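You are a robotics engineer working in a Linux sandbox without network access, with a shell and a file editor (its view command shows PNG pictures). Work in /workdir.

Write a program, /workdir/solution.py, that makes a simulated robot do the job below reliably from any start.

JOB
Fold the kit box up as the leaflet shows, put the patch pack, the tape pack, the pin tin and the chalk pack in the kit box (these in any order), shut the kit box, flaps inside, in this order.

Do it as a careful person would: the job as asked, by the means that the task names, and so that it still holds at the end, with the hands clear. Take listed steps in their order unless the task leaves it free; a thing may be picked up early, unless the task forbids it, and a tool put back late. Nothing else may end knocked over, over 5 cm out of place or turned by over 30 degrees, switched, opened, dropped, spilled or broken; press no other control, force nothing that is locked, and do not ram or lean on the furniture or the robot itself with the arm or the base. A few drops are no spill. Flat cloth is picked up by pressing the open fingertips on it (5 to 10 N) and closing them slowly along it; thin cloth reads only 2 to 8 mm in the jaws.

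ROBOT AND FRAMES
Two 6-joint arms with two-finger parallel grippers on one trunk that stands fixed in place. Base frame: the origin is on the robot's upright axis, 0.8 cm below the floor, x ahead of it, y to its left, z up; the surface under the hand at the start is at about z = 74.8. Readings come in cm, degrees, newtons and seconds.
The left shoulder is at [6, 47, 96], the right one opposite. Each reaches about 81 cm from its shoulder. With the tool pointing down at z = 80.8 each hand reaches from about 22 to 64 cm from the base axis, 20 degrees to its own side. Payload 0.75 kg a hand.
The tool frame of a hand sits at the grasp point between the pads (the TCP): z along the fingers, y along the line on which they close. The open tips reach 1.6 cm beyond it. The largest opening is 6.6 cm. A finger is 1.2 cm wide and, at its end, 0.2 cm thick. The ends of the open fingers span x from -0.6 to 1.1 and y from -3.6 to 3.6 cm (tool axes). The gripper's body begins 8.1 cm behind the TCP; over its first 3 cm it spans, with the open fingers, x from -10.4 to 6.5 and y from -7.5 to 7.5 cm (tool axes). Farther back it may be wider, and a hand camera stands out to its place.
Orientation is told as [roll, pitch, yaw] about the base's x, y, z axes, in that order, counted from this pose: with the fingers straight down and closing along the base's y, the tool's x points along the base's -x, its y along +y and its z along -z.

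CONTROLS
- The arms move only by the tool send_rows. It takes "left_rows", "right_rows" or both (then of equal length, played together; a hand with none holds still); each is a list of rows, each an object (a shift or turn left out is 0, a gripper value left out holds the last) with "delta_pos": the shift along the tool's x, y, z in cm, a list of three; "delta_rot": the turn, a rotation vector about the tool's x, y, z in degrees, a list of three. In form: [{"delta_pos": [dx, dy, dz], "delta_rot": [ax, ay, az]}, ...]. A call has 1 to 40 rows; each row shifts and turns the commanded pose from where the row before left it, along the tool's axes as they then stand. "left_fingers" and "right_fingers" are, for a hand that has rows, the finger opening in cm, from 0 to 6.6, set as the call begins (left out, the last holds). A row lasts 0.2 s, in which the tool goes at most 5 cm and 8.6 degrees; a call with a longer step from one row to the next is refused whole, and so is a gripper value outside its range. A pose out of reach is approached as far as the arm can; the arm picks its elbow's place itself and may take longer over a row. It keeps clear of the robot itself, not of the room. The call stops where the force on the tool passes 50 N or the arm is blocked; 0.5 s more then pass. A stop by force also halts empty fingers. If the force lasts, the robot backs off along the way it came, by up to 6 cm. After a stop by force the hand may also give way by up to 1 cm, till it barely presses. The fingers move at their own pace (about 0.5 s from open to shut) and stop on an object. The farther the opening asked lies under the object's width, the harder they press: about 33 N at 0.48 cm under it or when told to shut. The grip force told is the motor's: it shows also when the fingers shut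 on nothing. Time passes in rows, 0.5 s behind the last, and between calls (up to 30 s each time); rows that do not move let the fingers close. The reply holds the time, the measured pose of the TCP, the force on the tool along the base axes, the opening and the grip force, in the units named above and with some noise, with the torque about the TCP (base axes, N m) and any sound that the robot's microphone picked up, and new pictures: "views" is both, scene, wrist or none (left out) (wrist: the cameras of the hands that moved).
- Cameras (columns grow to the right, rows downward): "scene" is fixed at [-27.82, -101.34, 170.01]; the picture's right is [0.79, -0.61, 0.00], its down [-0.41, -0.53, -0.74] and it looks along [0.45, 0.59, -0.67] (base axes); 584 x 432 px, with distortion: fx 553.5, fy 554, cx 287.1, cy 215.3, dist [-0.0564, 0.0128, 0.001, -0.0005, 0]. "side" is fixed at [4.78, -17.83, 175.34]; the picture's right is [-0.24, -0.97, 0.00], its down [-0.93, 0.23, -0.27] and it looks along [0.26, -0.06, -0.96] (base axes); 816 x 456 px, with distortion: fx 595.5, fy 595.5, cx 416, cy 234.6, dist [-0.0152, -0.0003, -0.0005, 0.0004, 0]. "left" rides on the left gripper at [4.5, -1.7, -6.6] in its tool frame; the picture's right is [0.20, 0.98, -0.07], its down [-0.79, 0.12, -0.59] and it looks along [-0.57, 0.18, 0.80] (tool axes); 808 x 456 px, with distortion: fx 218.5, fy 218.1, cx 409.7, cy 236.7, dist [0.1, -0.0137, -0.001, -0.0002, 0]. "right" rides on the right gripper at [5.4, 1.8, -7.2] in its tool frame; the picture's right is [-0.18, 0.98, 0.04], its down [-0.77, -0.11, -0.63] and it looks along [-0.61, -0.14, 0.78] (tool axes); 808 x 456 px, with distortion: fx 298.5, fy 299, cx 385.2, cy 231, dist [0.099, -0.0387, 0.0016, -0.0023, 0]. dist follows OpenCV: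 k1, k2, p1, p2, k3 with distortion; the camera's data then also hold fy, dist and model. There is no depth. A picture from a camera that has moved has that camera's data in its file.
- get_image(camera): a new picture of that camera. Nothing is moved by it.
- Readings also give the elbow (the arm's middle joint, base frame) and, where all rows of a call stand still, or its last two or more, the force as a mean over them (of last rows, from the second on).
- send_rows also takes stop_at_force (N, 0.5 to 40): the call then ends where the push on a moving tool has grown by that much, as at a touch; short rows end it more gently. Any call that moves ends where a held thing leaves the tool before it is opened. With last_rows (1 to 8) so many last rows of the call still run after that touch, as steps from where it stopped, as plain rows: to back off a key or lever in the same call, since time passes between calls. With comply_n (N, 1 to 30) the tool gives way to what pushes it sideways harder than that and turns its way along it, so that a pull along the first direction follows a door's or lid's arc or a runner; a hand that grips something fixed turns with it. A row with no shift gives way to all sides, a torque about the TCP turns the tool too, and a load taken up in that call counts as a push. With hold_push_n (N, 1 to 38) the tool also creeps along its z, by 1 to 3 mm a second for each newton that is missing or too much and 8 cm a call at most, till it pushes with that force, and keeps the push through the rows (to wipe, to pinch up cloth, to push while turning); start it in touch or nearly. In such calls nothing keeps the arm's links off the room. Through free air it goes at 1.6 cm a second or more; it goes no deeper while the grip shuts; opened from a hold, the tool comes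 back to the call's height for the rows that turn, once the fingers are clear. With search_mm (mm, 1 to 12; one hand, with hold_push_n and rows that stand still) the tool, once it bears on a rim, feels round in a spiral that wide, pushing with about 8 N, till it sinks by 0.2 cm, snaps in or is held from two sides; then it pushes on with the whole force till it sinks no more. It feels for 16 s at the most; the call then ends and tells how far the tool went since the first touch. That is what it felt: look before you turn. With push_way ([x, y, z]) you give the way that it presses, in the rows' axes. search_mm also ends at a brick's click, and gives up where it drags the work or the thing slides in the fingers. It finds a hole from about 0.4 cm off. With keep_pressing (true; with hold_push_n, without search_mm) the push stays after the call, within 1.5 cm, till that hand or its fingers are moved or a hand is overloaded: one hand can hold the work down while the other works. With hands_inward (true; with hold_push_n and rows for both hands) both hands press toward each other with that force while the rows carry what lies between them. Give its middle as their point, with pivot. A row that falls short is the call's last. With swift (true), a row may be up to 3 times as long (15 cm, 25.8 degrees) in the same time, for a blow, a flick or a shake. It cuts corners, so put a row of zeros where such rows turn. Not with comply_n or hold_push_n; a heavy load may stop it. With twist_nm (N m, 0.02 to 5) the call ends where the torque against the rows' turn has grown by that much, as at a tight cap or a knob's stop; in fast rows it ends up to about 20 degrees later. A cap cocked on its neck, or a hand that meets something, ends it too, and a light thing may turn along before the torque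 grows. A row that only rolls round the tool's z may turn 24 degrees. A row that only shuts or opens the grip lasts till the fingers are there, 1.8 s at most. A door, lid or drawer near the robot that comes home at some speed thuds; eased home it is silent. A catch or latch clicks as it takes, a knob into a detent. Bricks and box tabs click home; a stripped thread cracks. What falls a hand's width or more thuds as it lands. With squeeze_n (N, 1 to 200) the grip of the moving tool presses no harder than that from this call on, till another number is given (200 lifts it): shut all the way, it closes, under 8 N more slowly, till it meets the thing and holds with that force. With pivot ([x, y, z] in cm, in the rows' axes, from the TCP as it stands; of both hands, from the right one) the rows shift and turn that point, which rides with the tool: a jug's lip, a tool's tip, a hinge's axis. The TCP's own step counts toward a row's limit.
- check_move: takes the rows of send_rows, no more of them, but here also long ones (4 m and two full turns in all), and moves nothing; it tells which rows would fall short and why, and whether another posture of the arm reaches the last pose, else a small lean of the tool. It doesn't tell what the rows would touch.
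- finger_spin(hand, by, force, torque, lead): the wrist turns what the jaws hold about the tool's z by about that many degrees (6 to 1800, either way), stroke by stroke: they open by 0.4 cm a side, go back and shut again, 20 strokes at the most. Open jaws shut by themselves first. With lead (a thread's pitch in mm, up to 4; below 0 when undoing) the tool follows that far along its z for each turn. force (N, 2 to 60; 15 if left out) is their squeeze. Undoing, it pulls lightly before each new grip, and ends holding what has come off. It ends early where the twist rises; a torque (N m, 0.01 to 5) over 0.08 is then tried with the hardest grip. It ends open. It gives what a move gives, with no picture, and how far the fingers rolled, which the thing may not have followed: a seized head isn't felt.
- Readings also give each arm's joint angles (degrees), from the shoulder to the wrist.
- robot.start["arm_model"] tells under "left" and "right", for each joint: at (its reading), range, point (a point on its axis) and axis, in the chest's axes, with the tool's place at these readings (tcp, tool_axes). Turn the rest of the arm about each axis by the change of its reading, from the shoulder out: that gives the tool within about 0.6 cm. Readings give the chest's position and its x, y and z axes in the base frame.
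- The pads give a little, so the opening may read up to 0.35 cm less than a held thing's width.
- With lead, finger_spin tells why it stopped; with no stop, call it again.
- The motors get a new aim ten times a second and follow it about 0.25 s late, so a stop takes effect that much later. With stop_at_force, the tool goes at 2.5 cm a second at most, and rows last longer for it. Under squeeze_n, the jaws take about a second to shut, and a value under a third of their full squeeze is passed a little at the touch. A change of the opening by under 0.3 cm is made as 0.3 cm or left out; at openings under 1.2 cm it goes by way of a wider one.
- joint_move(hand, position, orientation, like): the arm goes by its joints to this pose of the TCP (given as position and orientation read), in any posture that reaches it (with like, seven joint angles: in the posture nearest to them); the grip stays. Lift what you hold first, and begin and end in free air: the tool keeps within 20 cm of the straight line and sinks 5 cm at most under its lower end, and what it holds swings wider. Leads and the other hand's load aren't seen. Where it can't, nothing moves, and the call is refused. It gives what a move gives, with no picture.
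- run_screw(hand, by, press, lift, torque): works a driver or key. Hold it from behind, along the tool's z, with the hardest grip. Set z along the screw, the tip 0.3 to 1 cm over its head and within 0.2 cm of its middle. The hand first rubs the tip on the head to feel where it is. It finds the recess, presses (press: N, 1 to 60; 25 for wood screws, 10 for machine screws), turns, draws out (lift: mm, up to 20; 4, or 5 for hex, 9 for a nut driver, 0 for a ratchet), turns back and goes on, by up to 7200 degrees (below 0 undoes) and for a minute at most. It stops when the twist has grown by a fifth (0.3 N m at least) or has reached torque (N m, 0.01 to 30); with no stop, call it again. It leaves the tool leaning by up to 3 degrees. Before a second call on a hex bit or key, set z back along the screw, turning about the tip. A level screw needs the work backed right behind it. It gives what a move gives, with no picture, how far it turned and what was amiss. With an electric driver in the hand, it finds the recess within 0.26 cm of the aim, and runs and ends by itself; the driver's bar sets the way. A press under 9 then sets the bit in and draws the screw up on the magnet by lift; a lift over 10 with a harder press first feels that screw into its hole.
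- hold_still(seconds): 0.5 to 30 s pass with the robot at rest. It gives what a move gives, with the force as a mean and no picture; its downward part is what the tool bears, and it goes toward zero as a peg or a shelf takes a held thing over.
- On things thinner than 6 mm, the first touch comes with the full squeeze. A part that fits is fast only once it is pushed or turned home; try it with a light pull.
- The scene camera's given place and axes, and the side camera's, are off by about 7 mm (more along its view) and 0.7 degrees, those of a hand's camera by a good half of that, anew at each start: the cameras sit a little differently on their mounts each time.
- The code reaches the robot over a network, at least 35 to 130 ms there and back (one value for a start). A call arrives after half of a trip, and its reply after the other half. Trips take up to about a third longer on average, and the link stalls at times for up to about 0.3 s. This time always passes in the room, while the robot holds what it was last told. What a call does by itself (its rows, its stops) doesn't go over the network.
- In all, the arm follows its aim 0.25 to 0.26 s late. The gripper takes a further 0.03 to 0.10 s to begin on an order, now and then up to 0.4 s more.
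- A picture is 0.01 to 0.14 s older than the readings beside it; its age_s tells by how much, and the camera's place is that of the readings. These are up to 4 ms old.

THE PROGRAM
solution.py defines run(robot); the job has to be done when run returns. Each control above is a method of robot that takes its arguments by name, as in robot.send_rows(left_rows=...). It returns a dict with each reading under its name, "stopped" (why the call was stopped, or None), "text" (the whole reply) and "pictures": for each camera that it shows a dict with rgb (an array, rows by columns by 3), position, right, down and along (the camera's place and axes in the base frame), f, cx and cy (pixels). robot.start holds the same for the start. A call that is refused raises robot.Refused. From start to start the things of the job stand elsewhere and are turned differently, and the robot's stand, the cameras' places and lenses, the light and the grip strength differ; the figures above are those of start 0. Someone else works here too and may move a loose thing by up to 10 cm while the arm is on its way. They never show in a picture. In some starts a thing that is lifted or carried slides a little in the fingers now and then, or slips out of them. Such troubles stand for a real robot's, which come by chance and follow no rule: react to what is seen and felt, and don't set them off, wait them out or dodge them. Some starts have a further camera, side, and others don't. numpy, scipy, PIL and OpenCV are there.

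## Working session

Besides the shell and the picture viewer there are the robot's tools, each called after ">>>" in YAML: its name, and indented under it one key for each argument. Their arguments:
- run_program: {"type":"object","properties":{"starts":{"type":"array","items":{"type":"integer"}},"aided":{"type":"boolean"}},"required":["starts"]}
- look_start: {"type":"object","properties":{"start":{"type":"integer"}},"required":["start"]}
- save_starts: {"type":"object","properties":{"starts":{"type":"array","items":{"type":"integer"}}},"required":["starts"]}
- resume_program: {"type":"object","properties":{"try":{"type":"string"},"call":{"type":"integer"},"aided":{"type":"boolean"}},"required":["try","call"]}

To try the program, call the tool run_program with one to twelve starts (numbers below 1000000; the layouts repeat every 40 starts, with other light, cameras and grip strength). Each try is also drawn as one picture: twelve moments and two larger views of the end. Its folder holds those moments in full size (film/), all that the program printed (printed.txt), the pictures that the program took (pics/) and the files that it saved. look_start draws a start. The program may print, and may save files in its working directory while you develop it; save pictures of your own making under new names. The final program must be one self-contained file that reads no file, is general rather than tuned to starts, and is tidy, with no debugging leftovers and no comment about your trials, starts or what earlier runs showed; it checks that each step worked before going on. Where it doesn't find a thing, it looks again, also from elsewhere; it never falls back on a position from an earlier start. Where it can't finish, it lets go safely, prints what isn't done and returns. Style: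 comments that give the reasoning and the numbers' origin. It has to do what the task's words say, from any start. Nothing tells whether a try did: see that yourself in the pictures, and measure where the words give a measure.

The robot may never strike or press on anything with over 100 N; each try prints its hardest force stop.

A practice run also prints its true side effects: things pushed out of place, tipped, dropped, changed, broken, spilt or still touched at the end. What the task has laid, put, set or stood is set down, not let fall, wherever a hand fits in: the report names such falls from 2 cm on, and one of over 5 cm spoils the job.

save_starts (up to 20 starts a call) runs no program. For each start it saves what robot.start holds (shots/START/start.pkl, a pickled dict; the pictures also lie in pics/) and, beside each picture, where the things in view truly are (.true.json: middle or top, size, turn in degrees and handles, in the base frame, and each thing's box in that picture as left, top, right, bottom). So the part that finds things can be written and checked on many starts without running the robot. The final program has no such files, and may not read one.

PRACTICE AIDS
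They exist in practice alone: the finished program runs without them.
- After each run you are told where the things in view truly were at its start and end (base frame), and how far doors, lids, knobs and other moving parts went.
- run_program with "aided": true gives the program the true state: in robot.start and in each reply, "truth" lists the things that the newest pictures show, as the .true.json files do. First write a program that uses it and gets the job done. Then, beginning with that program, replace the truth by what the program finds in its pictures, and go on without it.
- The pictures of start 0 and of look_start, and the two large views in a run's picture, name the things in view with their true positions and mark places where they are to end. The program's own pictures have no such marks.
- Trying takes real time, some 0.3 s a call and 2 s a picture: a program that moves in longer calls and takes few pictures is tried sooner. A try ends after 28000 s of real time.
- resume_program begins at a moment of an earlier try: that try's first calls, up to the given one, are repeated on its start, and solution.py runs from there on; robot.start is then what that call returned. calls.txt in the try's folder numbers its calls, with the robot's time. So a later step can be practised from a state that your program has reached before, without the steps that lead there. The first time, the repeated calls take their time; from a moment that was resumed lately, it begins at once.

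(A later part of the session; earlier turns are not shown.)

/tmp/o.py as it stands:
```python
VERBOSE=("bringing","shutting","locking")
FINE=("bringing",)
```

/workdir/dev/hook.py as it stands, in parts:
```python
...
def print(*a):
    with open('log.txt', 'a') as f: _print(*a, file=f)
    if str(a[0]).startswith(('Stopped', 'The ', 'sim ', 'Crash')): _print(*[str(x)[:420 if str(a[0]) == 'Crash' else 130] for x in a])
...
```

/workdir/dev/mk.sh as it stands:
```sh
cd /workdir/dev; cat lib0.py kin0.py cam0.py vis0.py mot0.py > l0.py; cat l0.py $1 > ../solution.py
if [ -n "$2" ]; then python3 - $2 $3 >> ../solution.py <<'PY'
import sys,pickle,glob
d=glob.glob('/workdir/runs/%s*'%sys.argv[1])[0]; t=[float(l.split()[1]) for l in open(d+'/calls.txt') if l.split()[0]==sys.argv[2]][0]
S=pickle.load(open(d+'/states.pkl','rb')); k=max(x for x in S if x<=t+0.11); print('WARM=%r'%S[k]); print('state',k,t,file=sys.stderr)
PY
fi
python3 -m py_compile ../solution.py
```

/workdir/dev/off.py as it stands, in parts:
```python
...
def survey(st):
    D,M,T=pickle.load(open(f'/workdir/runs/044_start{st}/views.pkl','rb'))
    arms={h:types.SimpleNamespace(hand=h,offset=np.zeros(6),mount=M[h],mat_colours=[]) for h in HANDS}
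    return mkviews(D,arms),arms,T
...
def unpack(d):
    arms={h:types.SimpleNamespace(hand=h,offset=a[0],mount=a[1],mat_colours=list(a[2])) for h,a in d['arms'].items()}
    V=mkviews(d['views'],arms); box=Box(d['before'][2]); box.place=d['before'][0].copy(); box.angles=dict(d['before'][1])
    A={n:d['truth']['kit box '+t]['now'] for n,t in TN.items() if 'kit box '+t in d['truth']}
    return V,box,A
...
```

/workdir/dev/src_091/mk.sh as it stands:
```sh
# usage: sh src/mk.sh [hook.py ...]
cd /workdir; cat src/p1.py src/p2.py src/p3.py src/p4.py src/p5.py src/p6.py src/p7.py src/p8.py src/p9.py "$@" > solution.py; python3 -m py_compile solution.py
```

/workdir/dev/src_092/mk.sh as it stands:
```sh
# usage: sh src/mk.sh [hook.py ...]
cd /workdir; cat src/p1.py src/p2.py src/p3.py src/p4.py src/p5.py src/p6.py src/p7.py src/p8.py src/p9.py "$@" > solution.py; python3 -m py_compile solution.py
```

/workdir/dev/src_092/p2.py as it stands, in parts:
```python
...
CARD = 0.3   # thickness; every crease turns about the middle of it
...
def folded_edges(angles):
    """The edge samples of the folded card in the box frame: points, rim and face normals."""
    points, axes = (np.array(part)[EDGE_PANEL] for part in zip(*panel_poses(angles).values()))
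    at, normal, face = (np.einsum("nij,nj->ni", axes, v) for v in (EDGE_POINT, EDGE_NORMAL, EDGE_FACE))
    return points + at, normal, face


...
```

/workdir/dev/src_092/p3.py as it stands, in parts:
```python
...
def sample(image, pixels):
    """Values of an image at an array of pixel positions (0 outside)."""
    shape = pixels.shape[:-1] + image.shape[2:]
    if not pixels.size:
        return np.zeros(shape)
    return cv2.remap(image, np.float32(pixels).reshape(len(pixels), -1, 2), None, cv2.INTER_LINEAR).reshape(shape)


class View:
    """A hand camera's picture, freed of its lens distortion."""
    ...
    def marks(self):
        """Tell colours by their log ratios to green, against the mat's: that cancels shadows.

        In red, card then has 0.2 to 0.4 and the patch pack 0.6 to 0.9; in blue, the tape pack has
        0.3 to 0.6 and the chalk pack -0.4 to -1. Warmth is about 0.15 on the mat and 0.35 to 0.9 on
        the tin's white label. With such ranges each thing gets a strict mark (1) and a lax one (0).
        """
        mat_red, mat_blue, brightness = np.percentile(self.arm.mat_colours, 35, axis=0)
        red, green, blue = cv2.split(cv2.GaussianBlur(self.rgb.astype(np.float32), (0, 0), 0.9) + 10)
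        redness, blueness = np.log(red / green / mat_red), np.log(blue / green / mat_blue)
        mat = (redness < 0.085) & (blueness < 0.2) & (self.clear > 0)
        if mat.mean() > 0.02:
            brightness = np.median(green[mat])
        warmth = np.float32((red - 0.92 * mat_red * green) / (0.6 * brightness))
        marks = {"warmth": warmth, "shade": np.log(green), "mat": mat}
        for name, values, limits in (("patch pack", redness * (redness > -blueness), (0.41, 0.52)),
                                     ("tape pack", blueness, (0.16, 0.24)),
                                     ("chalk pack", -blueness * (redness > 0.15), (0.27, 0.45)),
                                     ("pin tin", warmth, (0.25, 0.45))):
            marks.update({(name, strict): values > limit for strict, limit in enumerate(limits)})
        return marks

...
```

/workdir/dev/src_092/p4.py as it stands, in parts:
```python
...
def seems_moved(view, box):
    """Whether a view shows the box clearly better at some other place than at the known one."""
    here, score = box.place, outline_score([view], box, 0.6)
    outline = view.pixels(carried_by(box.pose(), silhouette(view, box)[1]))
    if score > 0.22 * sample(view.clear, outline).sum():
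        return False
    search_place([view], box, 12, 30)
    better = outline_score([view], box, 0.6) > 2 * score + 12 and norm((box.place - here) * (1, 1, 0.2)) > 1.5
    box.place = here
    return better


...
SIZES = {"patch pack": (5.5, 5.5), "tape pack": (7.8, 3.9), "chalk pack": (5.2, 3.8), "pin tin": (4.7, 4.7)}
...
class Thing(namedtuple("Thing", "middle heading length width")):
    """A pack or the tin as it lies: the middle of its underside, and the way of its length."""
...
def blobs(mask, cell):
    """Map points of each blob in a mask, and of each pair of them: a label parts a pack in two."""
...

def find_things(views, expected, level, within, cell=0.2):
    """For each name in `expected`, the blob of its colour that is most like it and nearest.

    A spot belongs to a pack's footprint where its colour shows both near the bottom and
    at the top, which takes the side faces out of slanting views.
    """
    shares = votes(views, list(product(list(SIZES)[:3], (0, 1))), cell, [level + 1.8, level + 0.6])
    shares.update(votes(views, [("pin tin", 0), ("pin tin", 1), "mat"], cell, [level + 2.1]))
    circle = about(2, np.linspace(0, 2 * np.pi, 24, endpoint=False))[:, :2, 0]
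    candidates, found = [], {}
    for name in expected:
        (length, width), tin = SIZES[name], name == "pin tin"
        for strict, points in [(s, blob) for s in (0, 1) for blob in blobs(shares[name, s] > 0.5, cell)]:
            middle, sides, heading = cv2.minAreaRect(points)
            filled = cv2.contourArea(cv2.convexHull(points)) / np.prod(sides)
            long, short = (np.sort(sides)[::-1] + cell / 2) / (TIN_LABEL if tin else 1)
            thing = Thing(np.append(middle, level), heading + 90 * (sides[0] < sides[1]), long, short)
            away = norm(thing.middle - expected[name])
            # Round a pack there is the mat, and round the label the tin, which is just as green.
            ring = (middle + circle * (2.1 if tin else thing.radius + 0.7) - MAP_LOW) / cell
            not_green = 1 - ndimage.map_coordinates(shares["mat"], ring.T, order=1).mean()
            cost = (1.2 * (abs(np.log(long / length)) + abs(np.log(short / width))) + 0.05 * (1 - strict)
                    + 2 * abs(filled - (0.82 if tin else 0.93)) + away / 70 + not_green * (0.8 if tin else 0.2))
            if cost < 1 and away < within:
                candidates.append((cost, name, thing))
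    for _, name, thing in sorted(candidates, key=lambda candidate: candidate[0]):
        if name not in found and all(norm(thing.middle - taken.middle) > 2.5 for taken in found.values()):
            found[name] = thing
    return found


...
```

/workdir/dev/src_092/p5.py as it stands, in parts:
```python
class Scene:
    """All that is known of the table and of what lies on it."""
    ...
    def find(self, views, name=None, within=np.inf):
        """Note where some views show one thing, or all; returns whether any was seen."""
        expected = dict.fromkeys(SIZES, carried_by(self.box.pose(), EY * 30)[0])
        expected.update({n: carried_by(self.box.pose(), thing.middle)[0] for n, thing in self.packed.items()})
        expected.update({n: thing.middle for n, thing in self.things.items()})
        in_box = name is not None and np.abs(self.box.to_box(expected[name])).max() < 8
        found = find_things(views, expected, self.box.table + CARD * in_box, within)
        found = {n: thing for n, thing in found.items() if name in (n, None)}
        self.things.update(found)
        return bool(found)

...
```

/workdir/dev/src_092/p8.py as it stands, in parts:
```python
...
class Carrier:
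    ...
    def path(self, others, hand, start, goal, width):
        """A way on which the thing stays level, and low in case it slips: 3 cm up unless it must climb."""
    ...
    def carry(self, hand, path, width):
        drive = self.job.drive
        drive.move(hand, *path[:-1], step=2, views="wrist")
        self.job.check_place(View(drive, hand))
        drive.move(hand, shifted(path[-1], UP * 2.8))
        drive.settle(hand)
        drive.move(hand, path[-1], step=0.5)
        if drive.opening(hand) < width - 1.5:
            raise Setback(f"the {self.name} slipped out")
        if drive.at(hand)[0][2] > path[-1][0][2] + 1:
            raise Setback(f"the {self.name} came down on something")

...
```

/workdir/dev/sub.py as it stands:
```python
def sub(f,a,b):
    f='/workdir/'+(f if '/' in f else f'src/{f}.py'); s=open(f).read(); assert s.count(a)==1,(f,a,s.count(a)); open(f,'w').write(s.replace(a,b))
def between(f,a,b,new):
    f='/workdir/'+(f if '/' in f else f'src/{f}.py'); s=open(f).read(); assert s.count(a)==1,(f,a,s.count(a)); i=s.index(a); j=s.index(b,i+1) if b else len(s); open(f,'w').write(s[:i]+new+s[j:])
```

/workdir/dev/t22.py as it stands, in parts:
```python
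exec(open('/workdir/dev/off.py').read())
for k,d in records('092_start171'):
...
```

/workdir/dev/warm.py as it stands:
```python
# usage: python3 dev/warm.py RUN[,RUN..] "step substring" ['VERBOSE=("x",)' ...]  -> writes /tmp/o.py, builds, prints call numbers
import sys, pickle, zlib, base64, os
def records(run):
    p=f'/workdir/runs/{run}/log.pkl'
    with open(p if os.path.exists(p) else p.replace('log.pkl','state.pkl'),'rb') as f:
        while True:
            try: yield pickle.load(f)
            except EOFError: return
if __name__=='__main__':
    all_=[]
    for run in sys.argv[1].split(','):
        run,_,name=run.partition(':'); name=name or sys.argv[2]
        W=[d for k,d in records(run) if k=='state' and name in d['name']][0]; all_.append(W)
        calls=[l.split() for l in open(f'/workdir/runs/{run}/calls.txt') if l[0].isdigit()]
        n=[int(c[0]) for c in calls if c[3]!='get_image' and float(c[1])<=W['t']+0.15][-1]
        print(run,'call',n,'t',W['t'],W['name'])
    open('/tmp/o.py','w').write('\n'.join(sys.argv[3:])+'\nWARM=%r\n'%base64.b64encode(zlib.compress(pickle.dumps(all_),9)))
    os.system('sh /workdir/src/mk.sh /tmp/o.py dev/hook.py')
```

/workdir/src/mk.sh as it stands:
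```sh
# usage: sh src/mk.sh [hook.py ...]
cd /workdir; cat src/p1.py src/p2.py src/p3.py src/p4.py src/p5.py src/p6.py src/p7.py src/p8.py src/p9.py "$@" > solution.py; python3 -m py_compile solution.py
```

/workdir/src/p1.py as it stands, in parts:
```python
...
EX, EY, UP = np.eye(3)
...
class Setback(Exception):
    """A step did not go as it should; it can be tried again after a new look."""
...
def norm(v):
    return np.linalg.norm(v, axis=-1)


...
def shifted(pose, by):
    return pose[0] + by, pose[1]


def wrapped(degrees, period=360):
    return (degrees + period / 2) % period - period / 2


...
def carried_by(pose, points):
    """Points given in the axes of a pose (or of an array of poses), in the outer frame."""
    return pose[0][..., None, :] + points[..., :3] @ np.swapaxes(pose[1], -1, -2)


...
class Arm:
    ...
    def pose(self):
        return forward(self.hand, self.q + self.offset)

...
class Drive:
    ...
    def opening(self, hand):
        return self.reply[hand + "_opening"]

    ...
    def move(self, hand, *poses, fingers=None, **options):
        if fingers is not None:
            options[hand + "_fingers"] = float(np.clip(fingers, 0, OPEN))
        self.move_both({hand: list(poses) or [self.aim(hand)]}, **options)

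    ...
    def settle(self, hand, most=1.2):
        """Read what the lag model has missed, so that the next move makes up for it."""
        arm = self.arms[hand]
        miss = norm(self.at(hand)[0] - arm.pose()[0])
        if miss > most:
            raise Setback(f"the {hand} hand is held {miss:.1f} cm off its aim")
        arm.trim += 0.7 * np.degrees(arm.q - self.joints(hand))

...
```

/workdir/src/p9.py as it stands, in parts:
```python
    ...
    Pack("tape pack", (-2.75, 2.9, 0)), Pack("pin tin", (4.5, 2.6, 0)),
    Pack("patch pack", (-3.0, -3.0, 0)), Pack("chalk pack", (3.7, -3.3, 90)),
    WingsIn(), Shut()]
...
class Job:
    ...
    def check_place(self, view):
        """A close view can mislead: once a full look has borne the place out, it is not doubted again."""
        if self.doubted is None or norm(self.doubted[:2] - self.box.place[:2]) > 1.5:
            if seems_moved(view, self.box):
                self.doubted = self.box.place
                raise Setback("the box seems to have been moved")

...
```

```bash
cd /workdir; cat > dev/t23.py <<'E'
# error of all logged finds against the truth
exec(open('/workdir/dev/off.py').read())
E=[]
for run in sorted(os.path.basename(p) for g in sys.argv[1:] for p in glob.glob('/workdir/runs/'+g)):
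    first=True
    for k,d in records(run):
        if k!='find': continue
        a,kw=d['args']
        if not a:
            if not first or len(d['views'])<12: continue
            first=False
        V,box,A=unpack(d); S=Scene(); S.box=box; S.things={n:Thing(*t) for n,t in d['things'].items()} if a else {}
        r=S.find(V,*a,**kw)
        for n in a or SIZES:
            T=d['truth'].get(n)
            if not T or a and T['t']<d['t']-25: continue
            if not r or n not in S.things:
                if not a or norm(np.subtract(T['centre'],d['things'][n][0])[:2])<kw.get('within',99)-4: print(run,int(d['t']),n,'MISSED',kw,len(V))
                continue
            t=S.things[n]; e=norm((t.middle-T['centre'])[:2]); h=0 if n=='pin tin' else abs(wrapped(t.heading-T['yaw'],90 if n=='patch pack' else 180))
            E.append((e,h))
            if e>1.0 or h>9: print(run,int(d['t']),n,kw,len(V),'off %.1f %d'%(e,h),round(float(t.length),1),round(float(t.width),1))
print(len(E),np.percentile(E,[50,90,98],axis=0).T)
E
(python3 dev/t23.py '091*' > /tmp/a1 & python3 dev/t23.py '092*' > /tmp/a2; wait); cat /tmp/a1 /tmp/a2
```

```text
091_start136 175 tape pack {} 27 off 1.3 1 8.3 4.0
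091_start156 180 patch pack {} 27 off 1.1 0 5.6 5.4
091_start156 180 chalk pack {} 27 off 1.1 2 5.3 4.1
091_start156 180 pin tin {} 27 off 1.1 0 4.6 4.3
091_start156 2042 pin tin {'within': 12} 1 off 1.2 0 4.6 4.3
091_start156 2079 patch pack {'within': 12} 1 off 1.1 0 5.6 5.6
091_start156 2123 chalk pack {'within': 12} 1 off 1.1 2 5.2 4.1
091_start185 174 patch pack {} 27 off 1.2 0 5.5 5.4
091_start185 174 tape pack {} 27 off 1.0 0 7.7 3.7
091_start185 174 chalk pack {} 27 off 1.4 0 5.1 4.0
091_start185 174 pin tin {} 27 off 1.1 0 4.7 4.7
091_start185 946 patch pack MISSED {'within': 12} 1
091_start185 957 patch pack {'within': 15} 2 off 1.2 1 5.5 5.5
091_start185 2262 tape pack {'within': 12} 1 off 1.2 1 7.7 3.9
091_start185 2313 pin tin {'within': 12} 1 off 1.2 0 4.7 4.7
091_start185 2345 pin tin {'within': 4} 2 off 1.1 0 4.7 4.5
091_start185 2353 patch pack MISSED {'within': 12} 1
091_start185 2371 patch pack {'within': 15} 2 off 1.2 0 5.8 5.4
091_start185 2428 patch pack MISSED {'within': 12} 1
091_start185 2446 patch pack {'within': 15} 2 off 1.3 2 5.9 5.4
091_start185 2496 chalk pack {'within': 12} 1 off 1.2 0 5.5 4.1
091_start193 875 tape pack MISSED {'within': 12} 1
158 [[0.48 1.06 1.23]
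 [0.47 1.77 2.81]]
092_start136 174 tape pack {} 27 off 1.4 1 8.2 3.7
092_start136 1029 chalk pack {'within': 12} 1 off 1.2 0 5.0 3.7
092_start136 1871 tape pack {'within': 12} 1 off 1.4 0 8.0 4.0
092_start136 1949 patch pack {'within': 12} 1 off 1.3 0 5.7 5.7
092_start136 1992 chalk pack {'within': 12} 1 off 1.1 1 5.1 3.7
092_start156 179 patch pack {} 27 off 1.1 0 5.6 5.5
092_start156 179 chalk pack {} 27 off 1.1 2 5.3 4.1
092_start156 179 pin tin {} 27 off 1.1 0 5.0 4.7
092_start156 1907 tape pack {'within': 12} 1 off 1.0 0 8.4 4.2
092_start156 1953 pin tin {'within': 12} 1 off 1.0 0 4.7 4.7
092_start156 2005 patch pack {'within': 12} 1 off 1.2 0 5.8 5.7
092_start171 2176 chalk pack {'within': 12} 1 off 1.1 24 6.3 3.3
092_start171 2259 chalk pack {'within': 15} 2 off 64.6 14 4.6 3.5
092_start171 2265 chalk pack {'within': 12} 1 off 65.9 40 5.3 2.7
092_start171 2399 chalk pack MISSED {} 9
092_start171 2442 chalk pack MISSED {} 9
092_start171 2520 chalk pack MISSED {} 9
092_start171 2563 chalk pack MISSED {} 9
092_start171 2643 chalk pack MISSED {} 9
092_start171 2686 chalk pack MISSED {} 9
092_start171 2760 chalk pack MISSED {} 9
092_start171 2802 chalk pack MISSED {} 9
092_start171 2892 chalk pack MISSED {} 9
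092_start171 2934 chalk pack MISSED {} 9
092_start171 3023 chalk pack MISSED {} 9
092_start171 3065 chalk pack MISSED {} 9
092_start171 3154 chalk pack MISSED {} 9
092_start171 3196 chalk pack MISSED {} 9
092_start171 3285 chalk pack MISSED {} 9
092_start171 3327 chalk pack MISSED {} 9
092_start185 173 patch pack {} 27 off 1.1 0 5.5 5.4
092_start185 173 tape pack {} 27 off 1.0 0 7.7 3.7
092_start185 173 chalk pack {} 27 off 1.5 0 4.9 4.0
092_start185 173 pin tin {} 27 off 1.1 0 4.9 4.7
092_start185 718 patch pack {'within': 12} 1 off 1.0 1 5.6 5.5
092_start185 767 patch pack {'within': 15} 2 off 1.3 0 5.4 5.3
092_start185 782 patch pack {'within': 12} 1 off 1.1 0 5.4 5.4
092_start185 809 pin tin {'within': 12} 1 off 1.1 0 4.7 4.5
092_start185 2109 tape pack {'within': 12} 1 off 1.2 0 7.9 4.0
092_start185 2152 pin tin {'within': 12} 1 off 1.3 0 4.6 4.3
092_start185 2208 patch pack {'within': 12} 1 off 1.2 0 5.5 5.3
092_start185 2251 chalk pack {'within': 12} 1 off 1.2 0 5.5 4.1
092_start186 183 patch pack {} 27 off 1.1 0 5.5 5.3
092_start186 183 chalk pack {} 27 off 1.3 1 4.8 4.0
092_start186 183 pin tin {} 27 off 1.1 0 5.1 5.1
092_start186 200 tape pack {'within': 12} 1 off 1.0 1 7.5 3.7
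092_start186 770 patch pack {'within': 12} 1 off 1.1 1 5.4 5.4
092_start186 1955 tape pack {'within': 12} 1 off 1.1 0 7.4 3.8
092_start186 1992 pin tin {'within': 12} 1 off 1.3 0 5.1 5.0
092_start186 2050 patch pack {'within': 12} 1 off 1.2 1 5.4 5.4
092_start186 2092 chalk pack {'within': 12} 1 off 1.3 1 5.0 4.1
092_start186 2146 chalk pack {'within': 12} 1 off 1.3 0 5.1 3.8
161 [[0.57 1.2  1.41]
 [0.53 1.56 2.24]]
```

```bash
cd /workdir; python3 - <<'E'
import sys; sys.path.insert(0,'dev')
from sub import *
sub('p3','''        the tin's white label. With such ranges each thing gets a strict mark (1) and a lax one (0).
''','''        the tin's white label. With such ranges each thing gets a strict mark (1) and a lax one (0).
        Glare bleaches a pack's top, so a third mark (2) takes in the pale parts that adjoin its colour.
''')
sub('p3','''            marks.update({(name, strict): values > limit for strict, limit in enumerate(limits)})
''','''            marks[name, 0], marks[name, 1] = (values > limit for limit in limits)
            count, labels = cv2.connectedComponents(np.uint8(marks[name, 0] | (warmth > 0.45)))
            marks[name, 2] = (np.bincount(labels[marks[name, 0]], minlength=count) > 0.15 * np.bincount(labels.flat))[labels]
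''')
sub('p4','''def find_things(views, expected, level, within, cell=0.2):''','''def find_things(views, expected, level, walls, within, cell=0.2):''')
sub('p4','''    at the top, which takes the side faces out of slanting views.
''','''    at the top, which takes the side faces out of slanting views. Card in the shade can be
    as orange as the chalk pack, but nothing lies where the box has its `walls`.
''')
sub('p4','''product(list(SIZES)[:3], (0, 1))), cell''','''product(list(SIZES)[:3], range(3))), cell''')
sub('p4','''        for strict, points in [(s, blob) for s in (0, 1) for blob in blobs(shares[name, s] > 0.5, cell)]:''','''        for mark, points in [(m, blob) for m in range(3 - tin) for blob in blobs(shares[name, m] > 0.5, cell)]:''')
sub('p4','''+ 0.05 * (1 - strict)
                    + 2 * abs(filled - (0.82 if tin else 0.93)) + away / 70 + not_green * (0.8 if tin else 0.2))''','''+ 0.05 * (mark != 1)
                    + 2 * abs(filled - (0.82 if tin else 0.93)) + not_green * (0.8 if tin else 0.2)
                    + min(away / 70, 0.6) + 2 - norm(walls - middle).min(initial=2))''')
sub('p5','''        found = find_things(views, expected, self.box.table + CARD * in_box, within)
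''','''        rims = carried_by(self.box.pose(), folded_edges(self.box.angles)[0])
        walls = rims[np.abs(rims[:, 2] - self.box.table - 4) < 2, :2]
        found = find_things(views, expected, self.box.table + CARD * in_box, walls, within)
''')
sub('p8','''        drive.move(hand, *path[:-1], step=2, views="wrist")
        self.job.check_place(View(drive, hand))
        drive.move(hand, shifted(path[-1], UP * 2.8))
        drive.settle(hand)
        drive.move(hand, path[-1], step=0.5)
        if drive.opening(hand) < width - 1.5:
            raise Setback(f"the {self.name} slipped out")
''','''
        def take_it(*poses, **options):
            drive.move(hand, *poses, **options)
            if drive.opening(hand) < width - 1.5:
                raise Setback(f"the {self.name} slipped out")

        take_it(path[0], step=2, still=2)
        take_it(*path[1:-1], step=2, views="wrist")
        self.job.check_place(View(drive, hand))
        take_it(shifted(path[-1], UP * 2.8))
        drive.settle(hand)
        take_it(path[-1], step=0.5)
''')
sub('p4','''    if score > 0.22 * sample(view.clear, outline).sum():
        return False
''','''    in_view = sample(view.clear, outline).sum()
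    if score > 0.22 * in_view or in_view < 20:
        return False
''')
E
sed -i 's/e>1.0 or h>9/e>1.55 or h>6/' dev/t23.py; (python3 dev/t23.py '091*' > /tmp/a1 & python3 dev/t23.py '092*' > /tmp/a2; wait); cat /tmp/a1 /tmp/a2
```

```text
162 [[0.48 1.06 1.23]
 [0.48 1.75 2.77]]
092_start171 2399 chalk pack MISSED {} 9
092_start171 2520 chalk pack MISSED {} 9
092_start171 2643 chalk pack MISSED {} 9
092_start171 2892 chalk pack MISSED {} 9
092_start171 3023 chalk pack MISSED {} 9
092_start171 3154 chalk pack MISSED {} 9
170 [[0.52 1.15 1.31]
 [0.53 1.43 2.08]]
```

```bash
cd /workdir; sh dev/dry.sh 092_start171 092_start193 092_start142 092_start136 | cut -c1-400; echo 'VERBOSE=("shutting","locking")' > /tmp/o.py; sh src/mk.sh /tmp/o.py dev/hook.py
```

```text
193 t1419 cpu30 <nesi>M(40,-24,-7) <baea>pa:L3>30,25 pi:L3>36,31 ta:L8>40,39 M(38,2,0) <frwa>M(40,-2,-7) <newi>M(46,2,-22) <thli>M(30,-2,0) <tapa>L2 <piti>L2 <papa>L3 <chpa>L2 <wiin>M(34,-10,-22) <thli>
171 t1467 cpu33 <nesi>ta:L9>40,33 <fasi>M(42,-24,-15) <baea>pa:L8>42,47 ch:L8>38,59 M(38,-4,7) <frwa>pi:L11>62,35 M(38,8,15) <newi>M(38,6,0) <thtu>M(38,2,15) <tapa>L2 <piti>L7 <papa>L4 <chpa>L2 <wiin>M(34,-10,-22) <thli>
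142 t1305 cpu28 <fasi>pi:L2>56,21 ch:L5>48,25 <baea>ta:L3>40,35 M(40,2,-7) <thli>M(38,2,15) <tapa>L2 <piti>L2 <papa>L2 <chpa>L3 <wiin>M(34,-10,-22) <thli>
136 t1358 cpu30 <thin>pi:L2>32,23 pa:L6>34,49 M(34,-10,22) <frea>ch:L4>38,19 M(40,-4,-7) <newi>M(44,-4,-15) <thli>M(38,2,15) <tapa>L1 <piti>L2 <papa>L3 <chpa>L2 <wiin>M(34,-10,-22) <thli>
```

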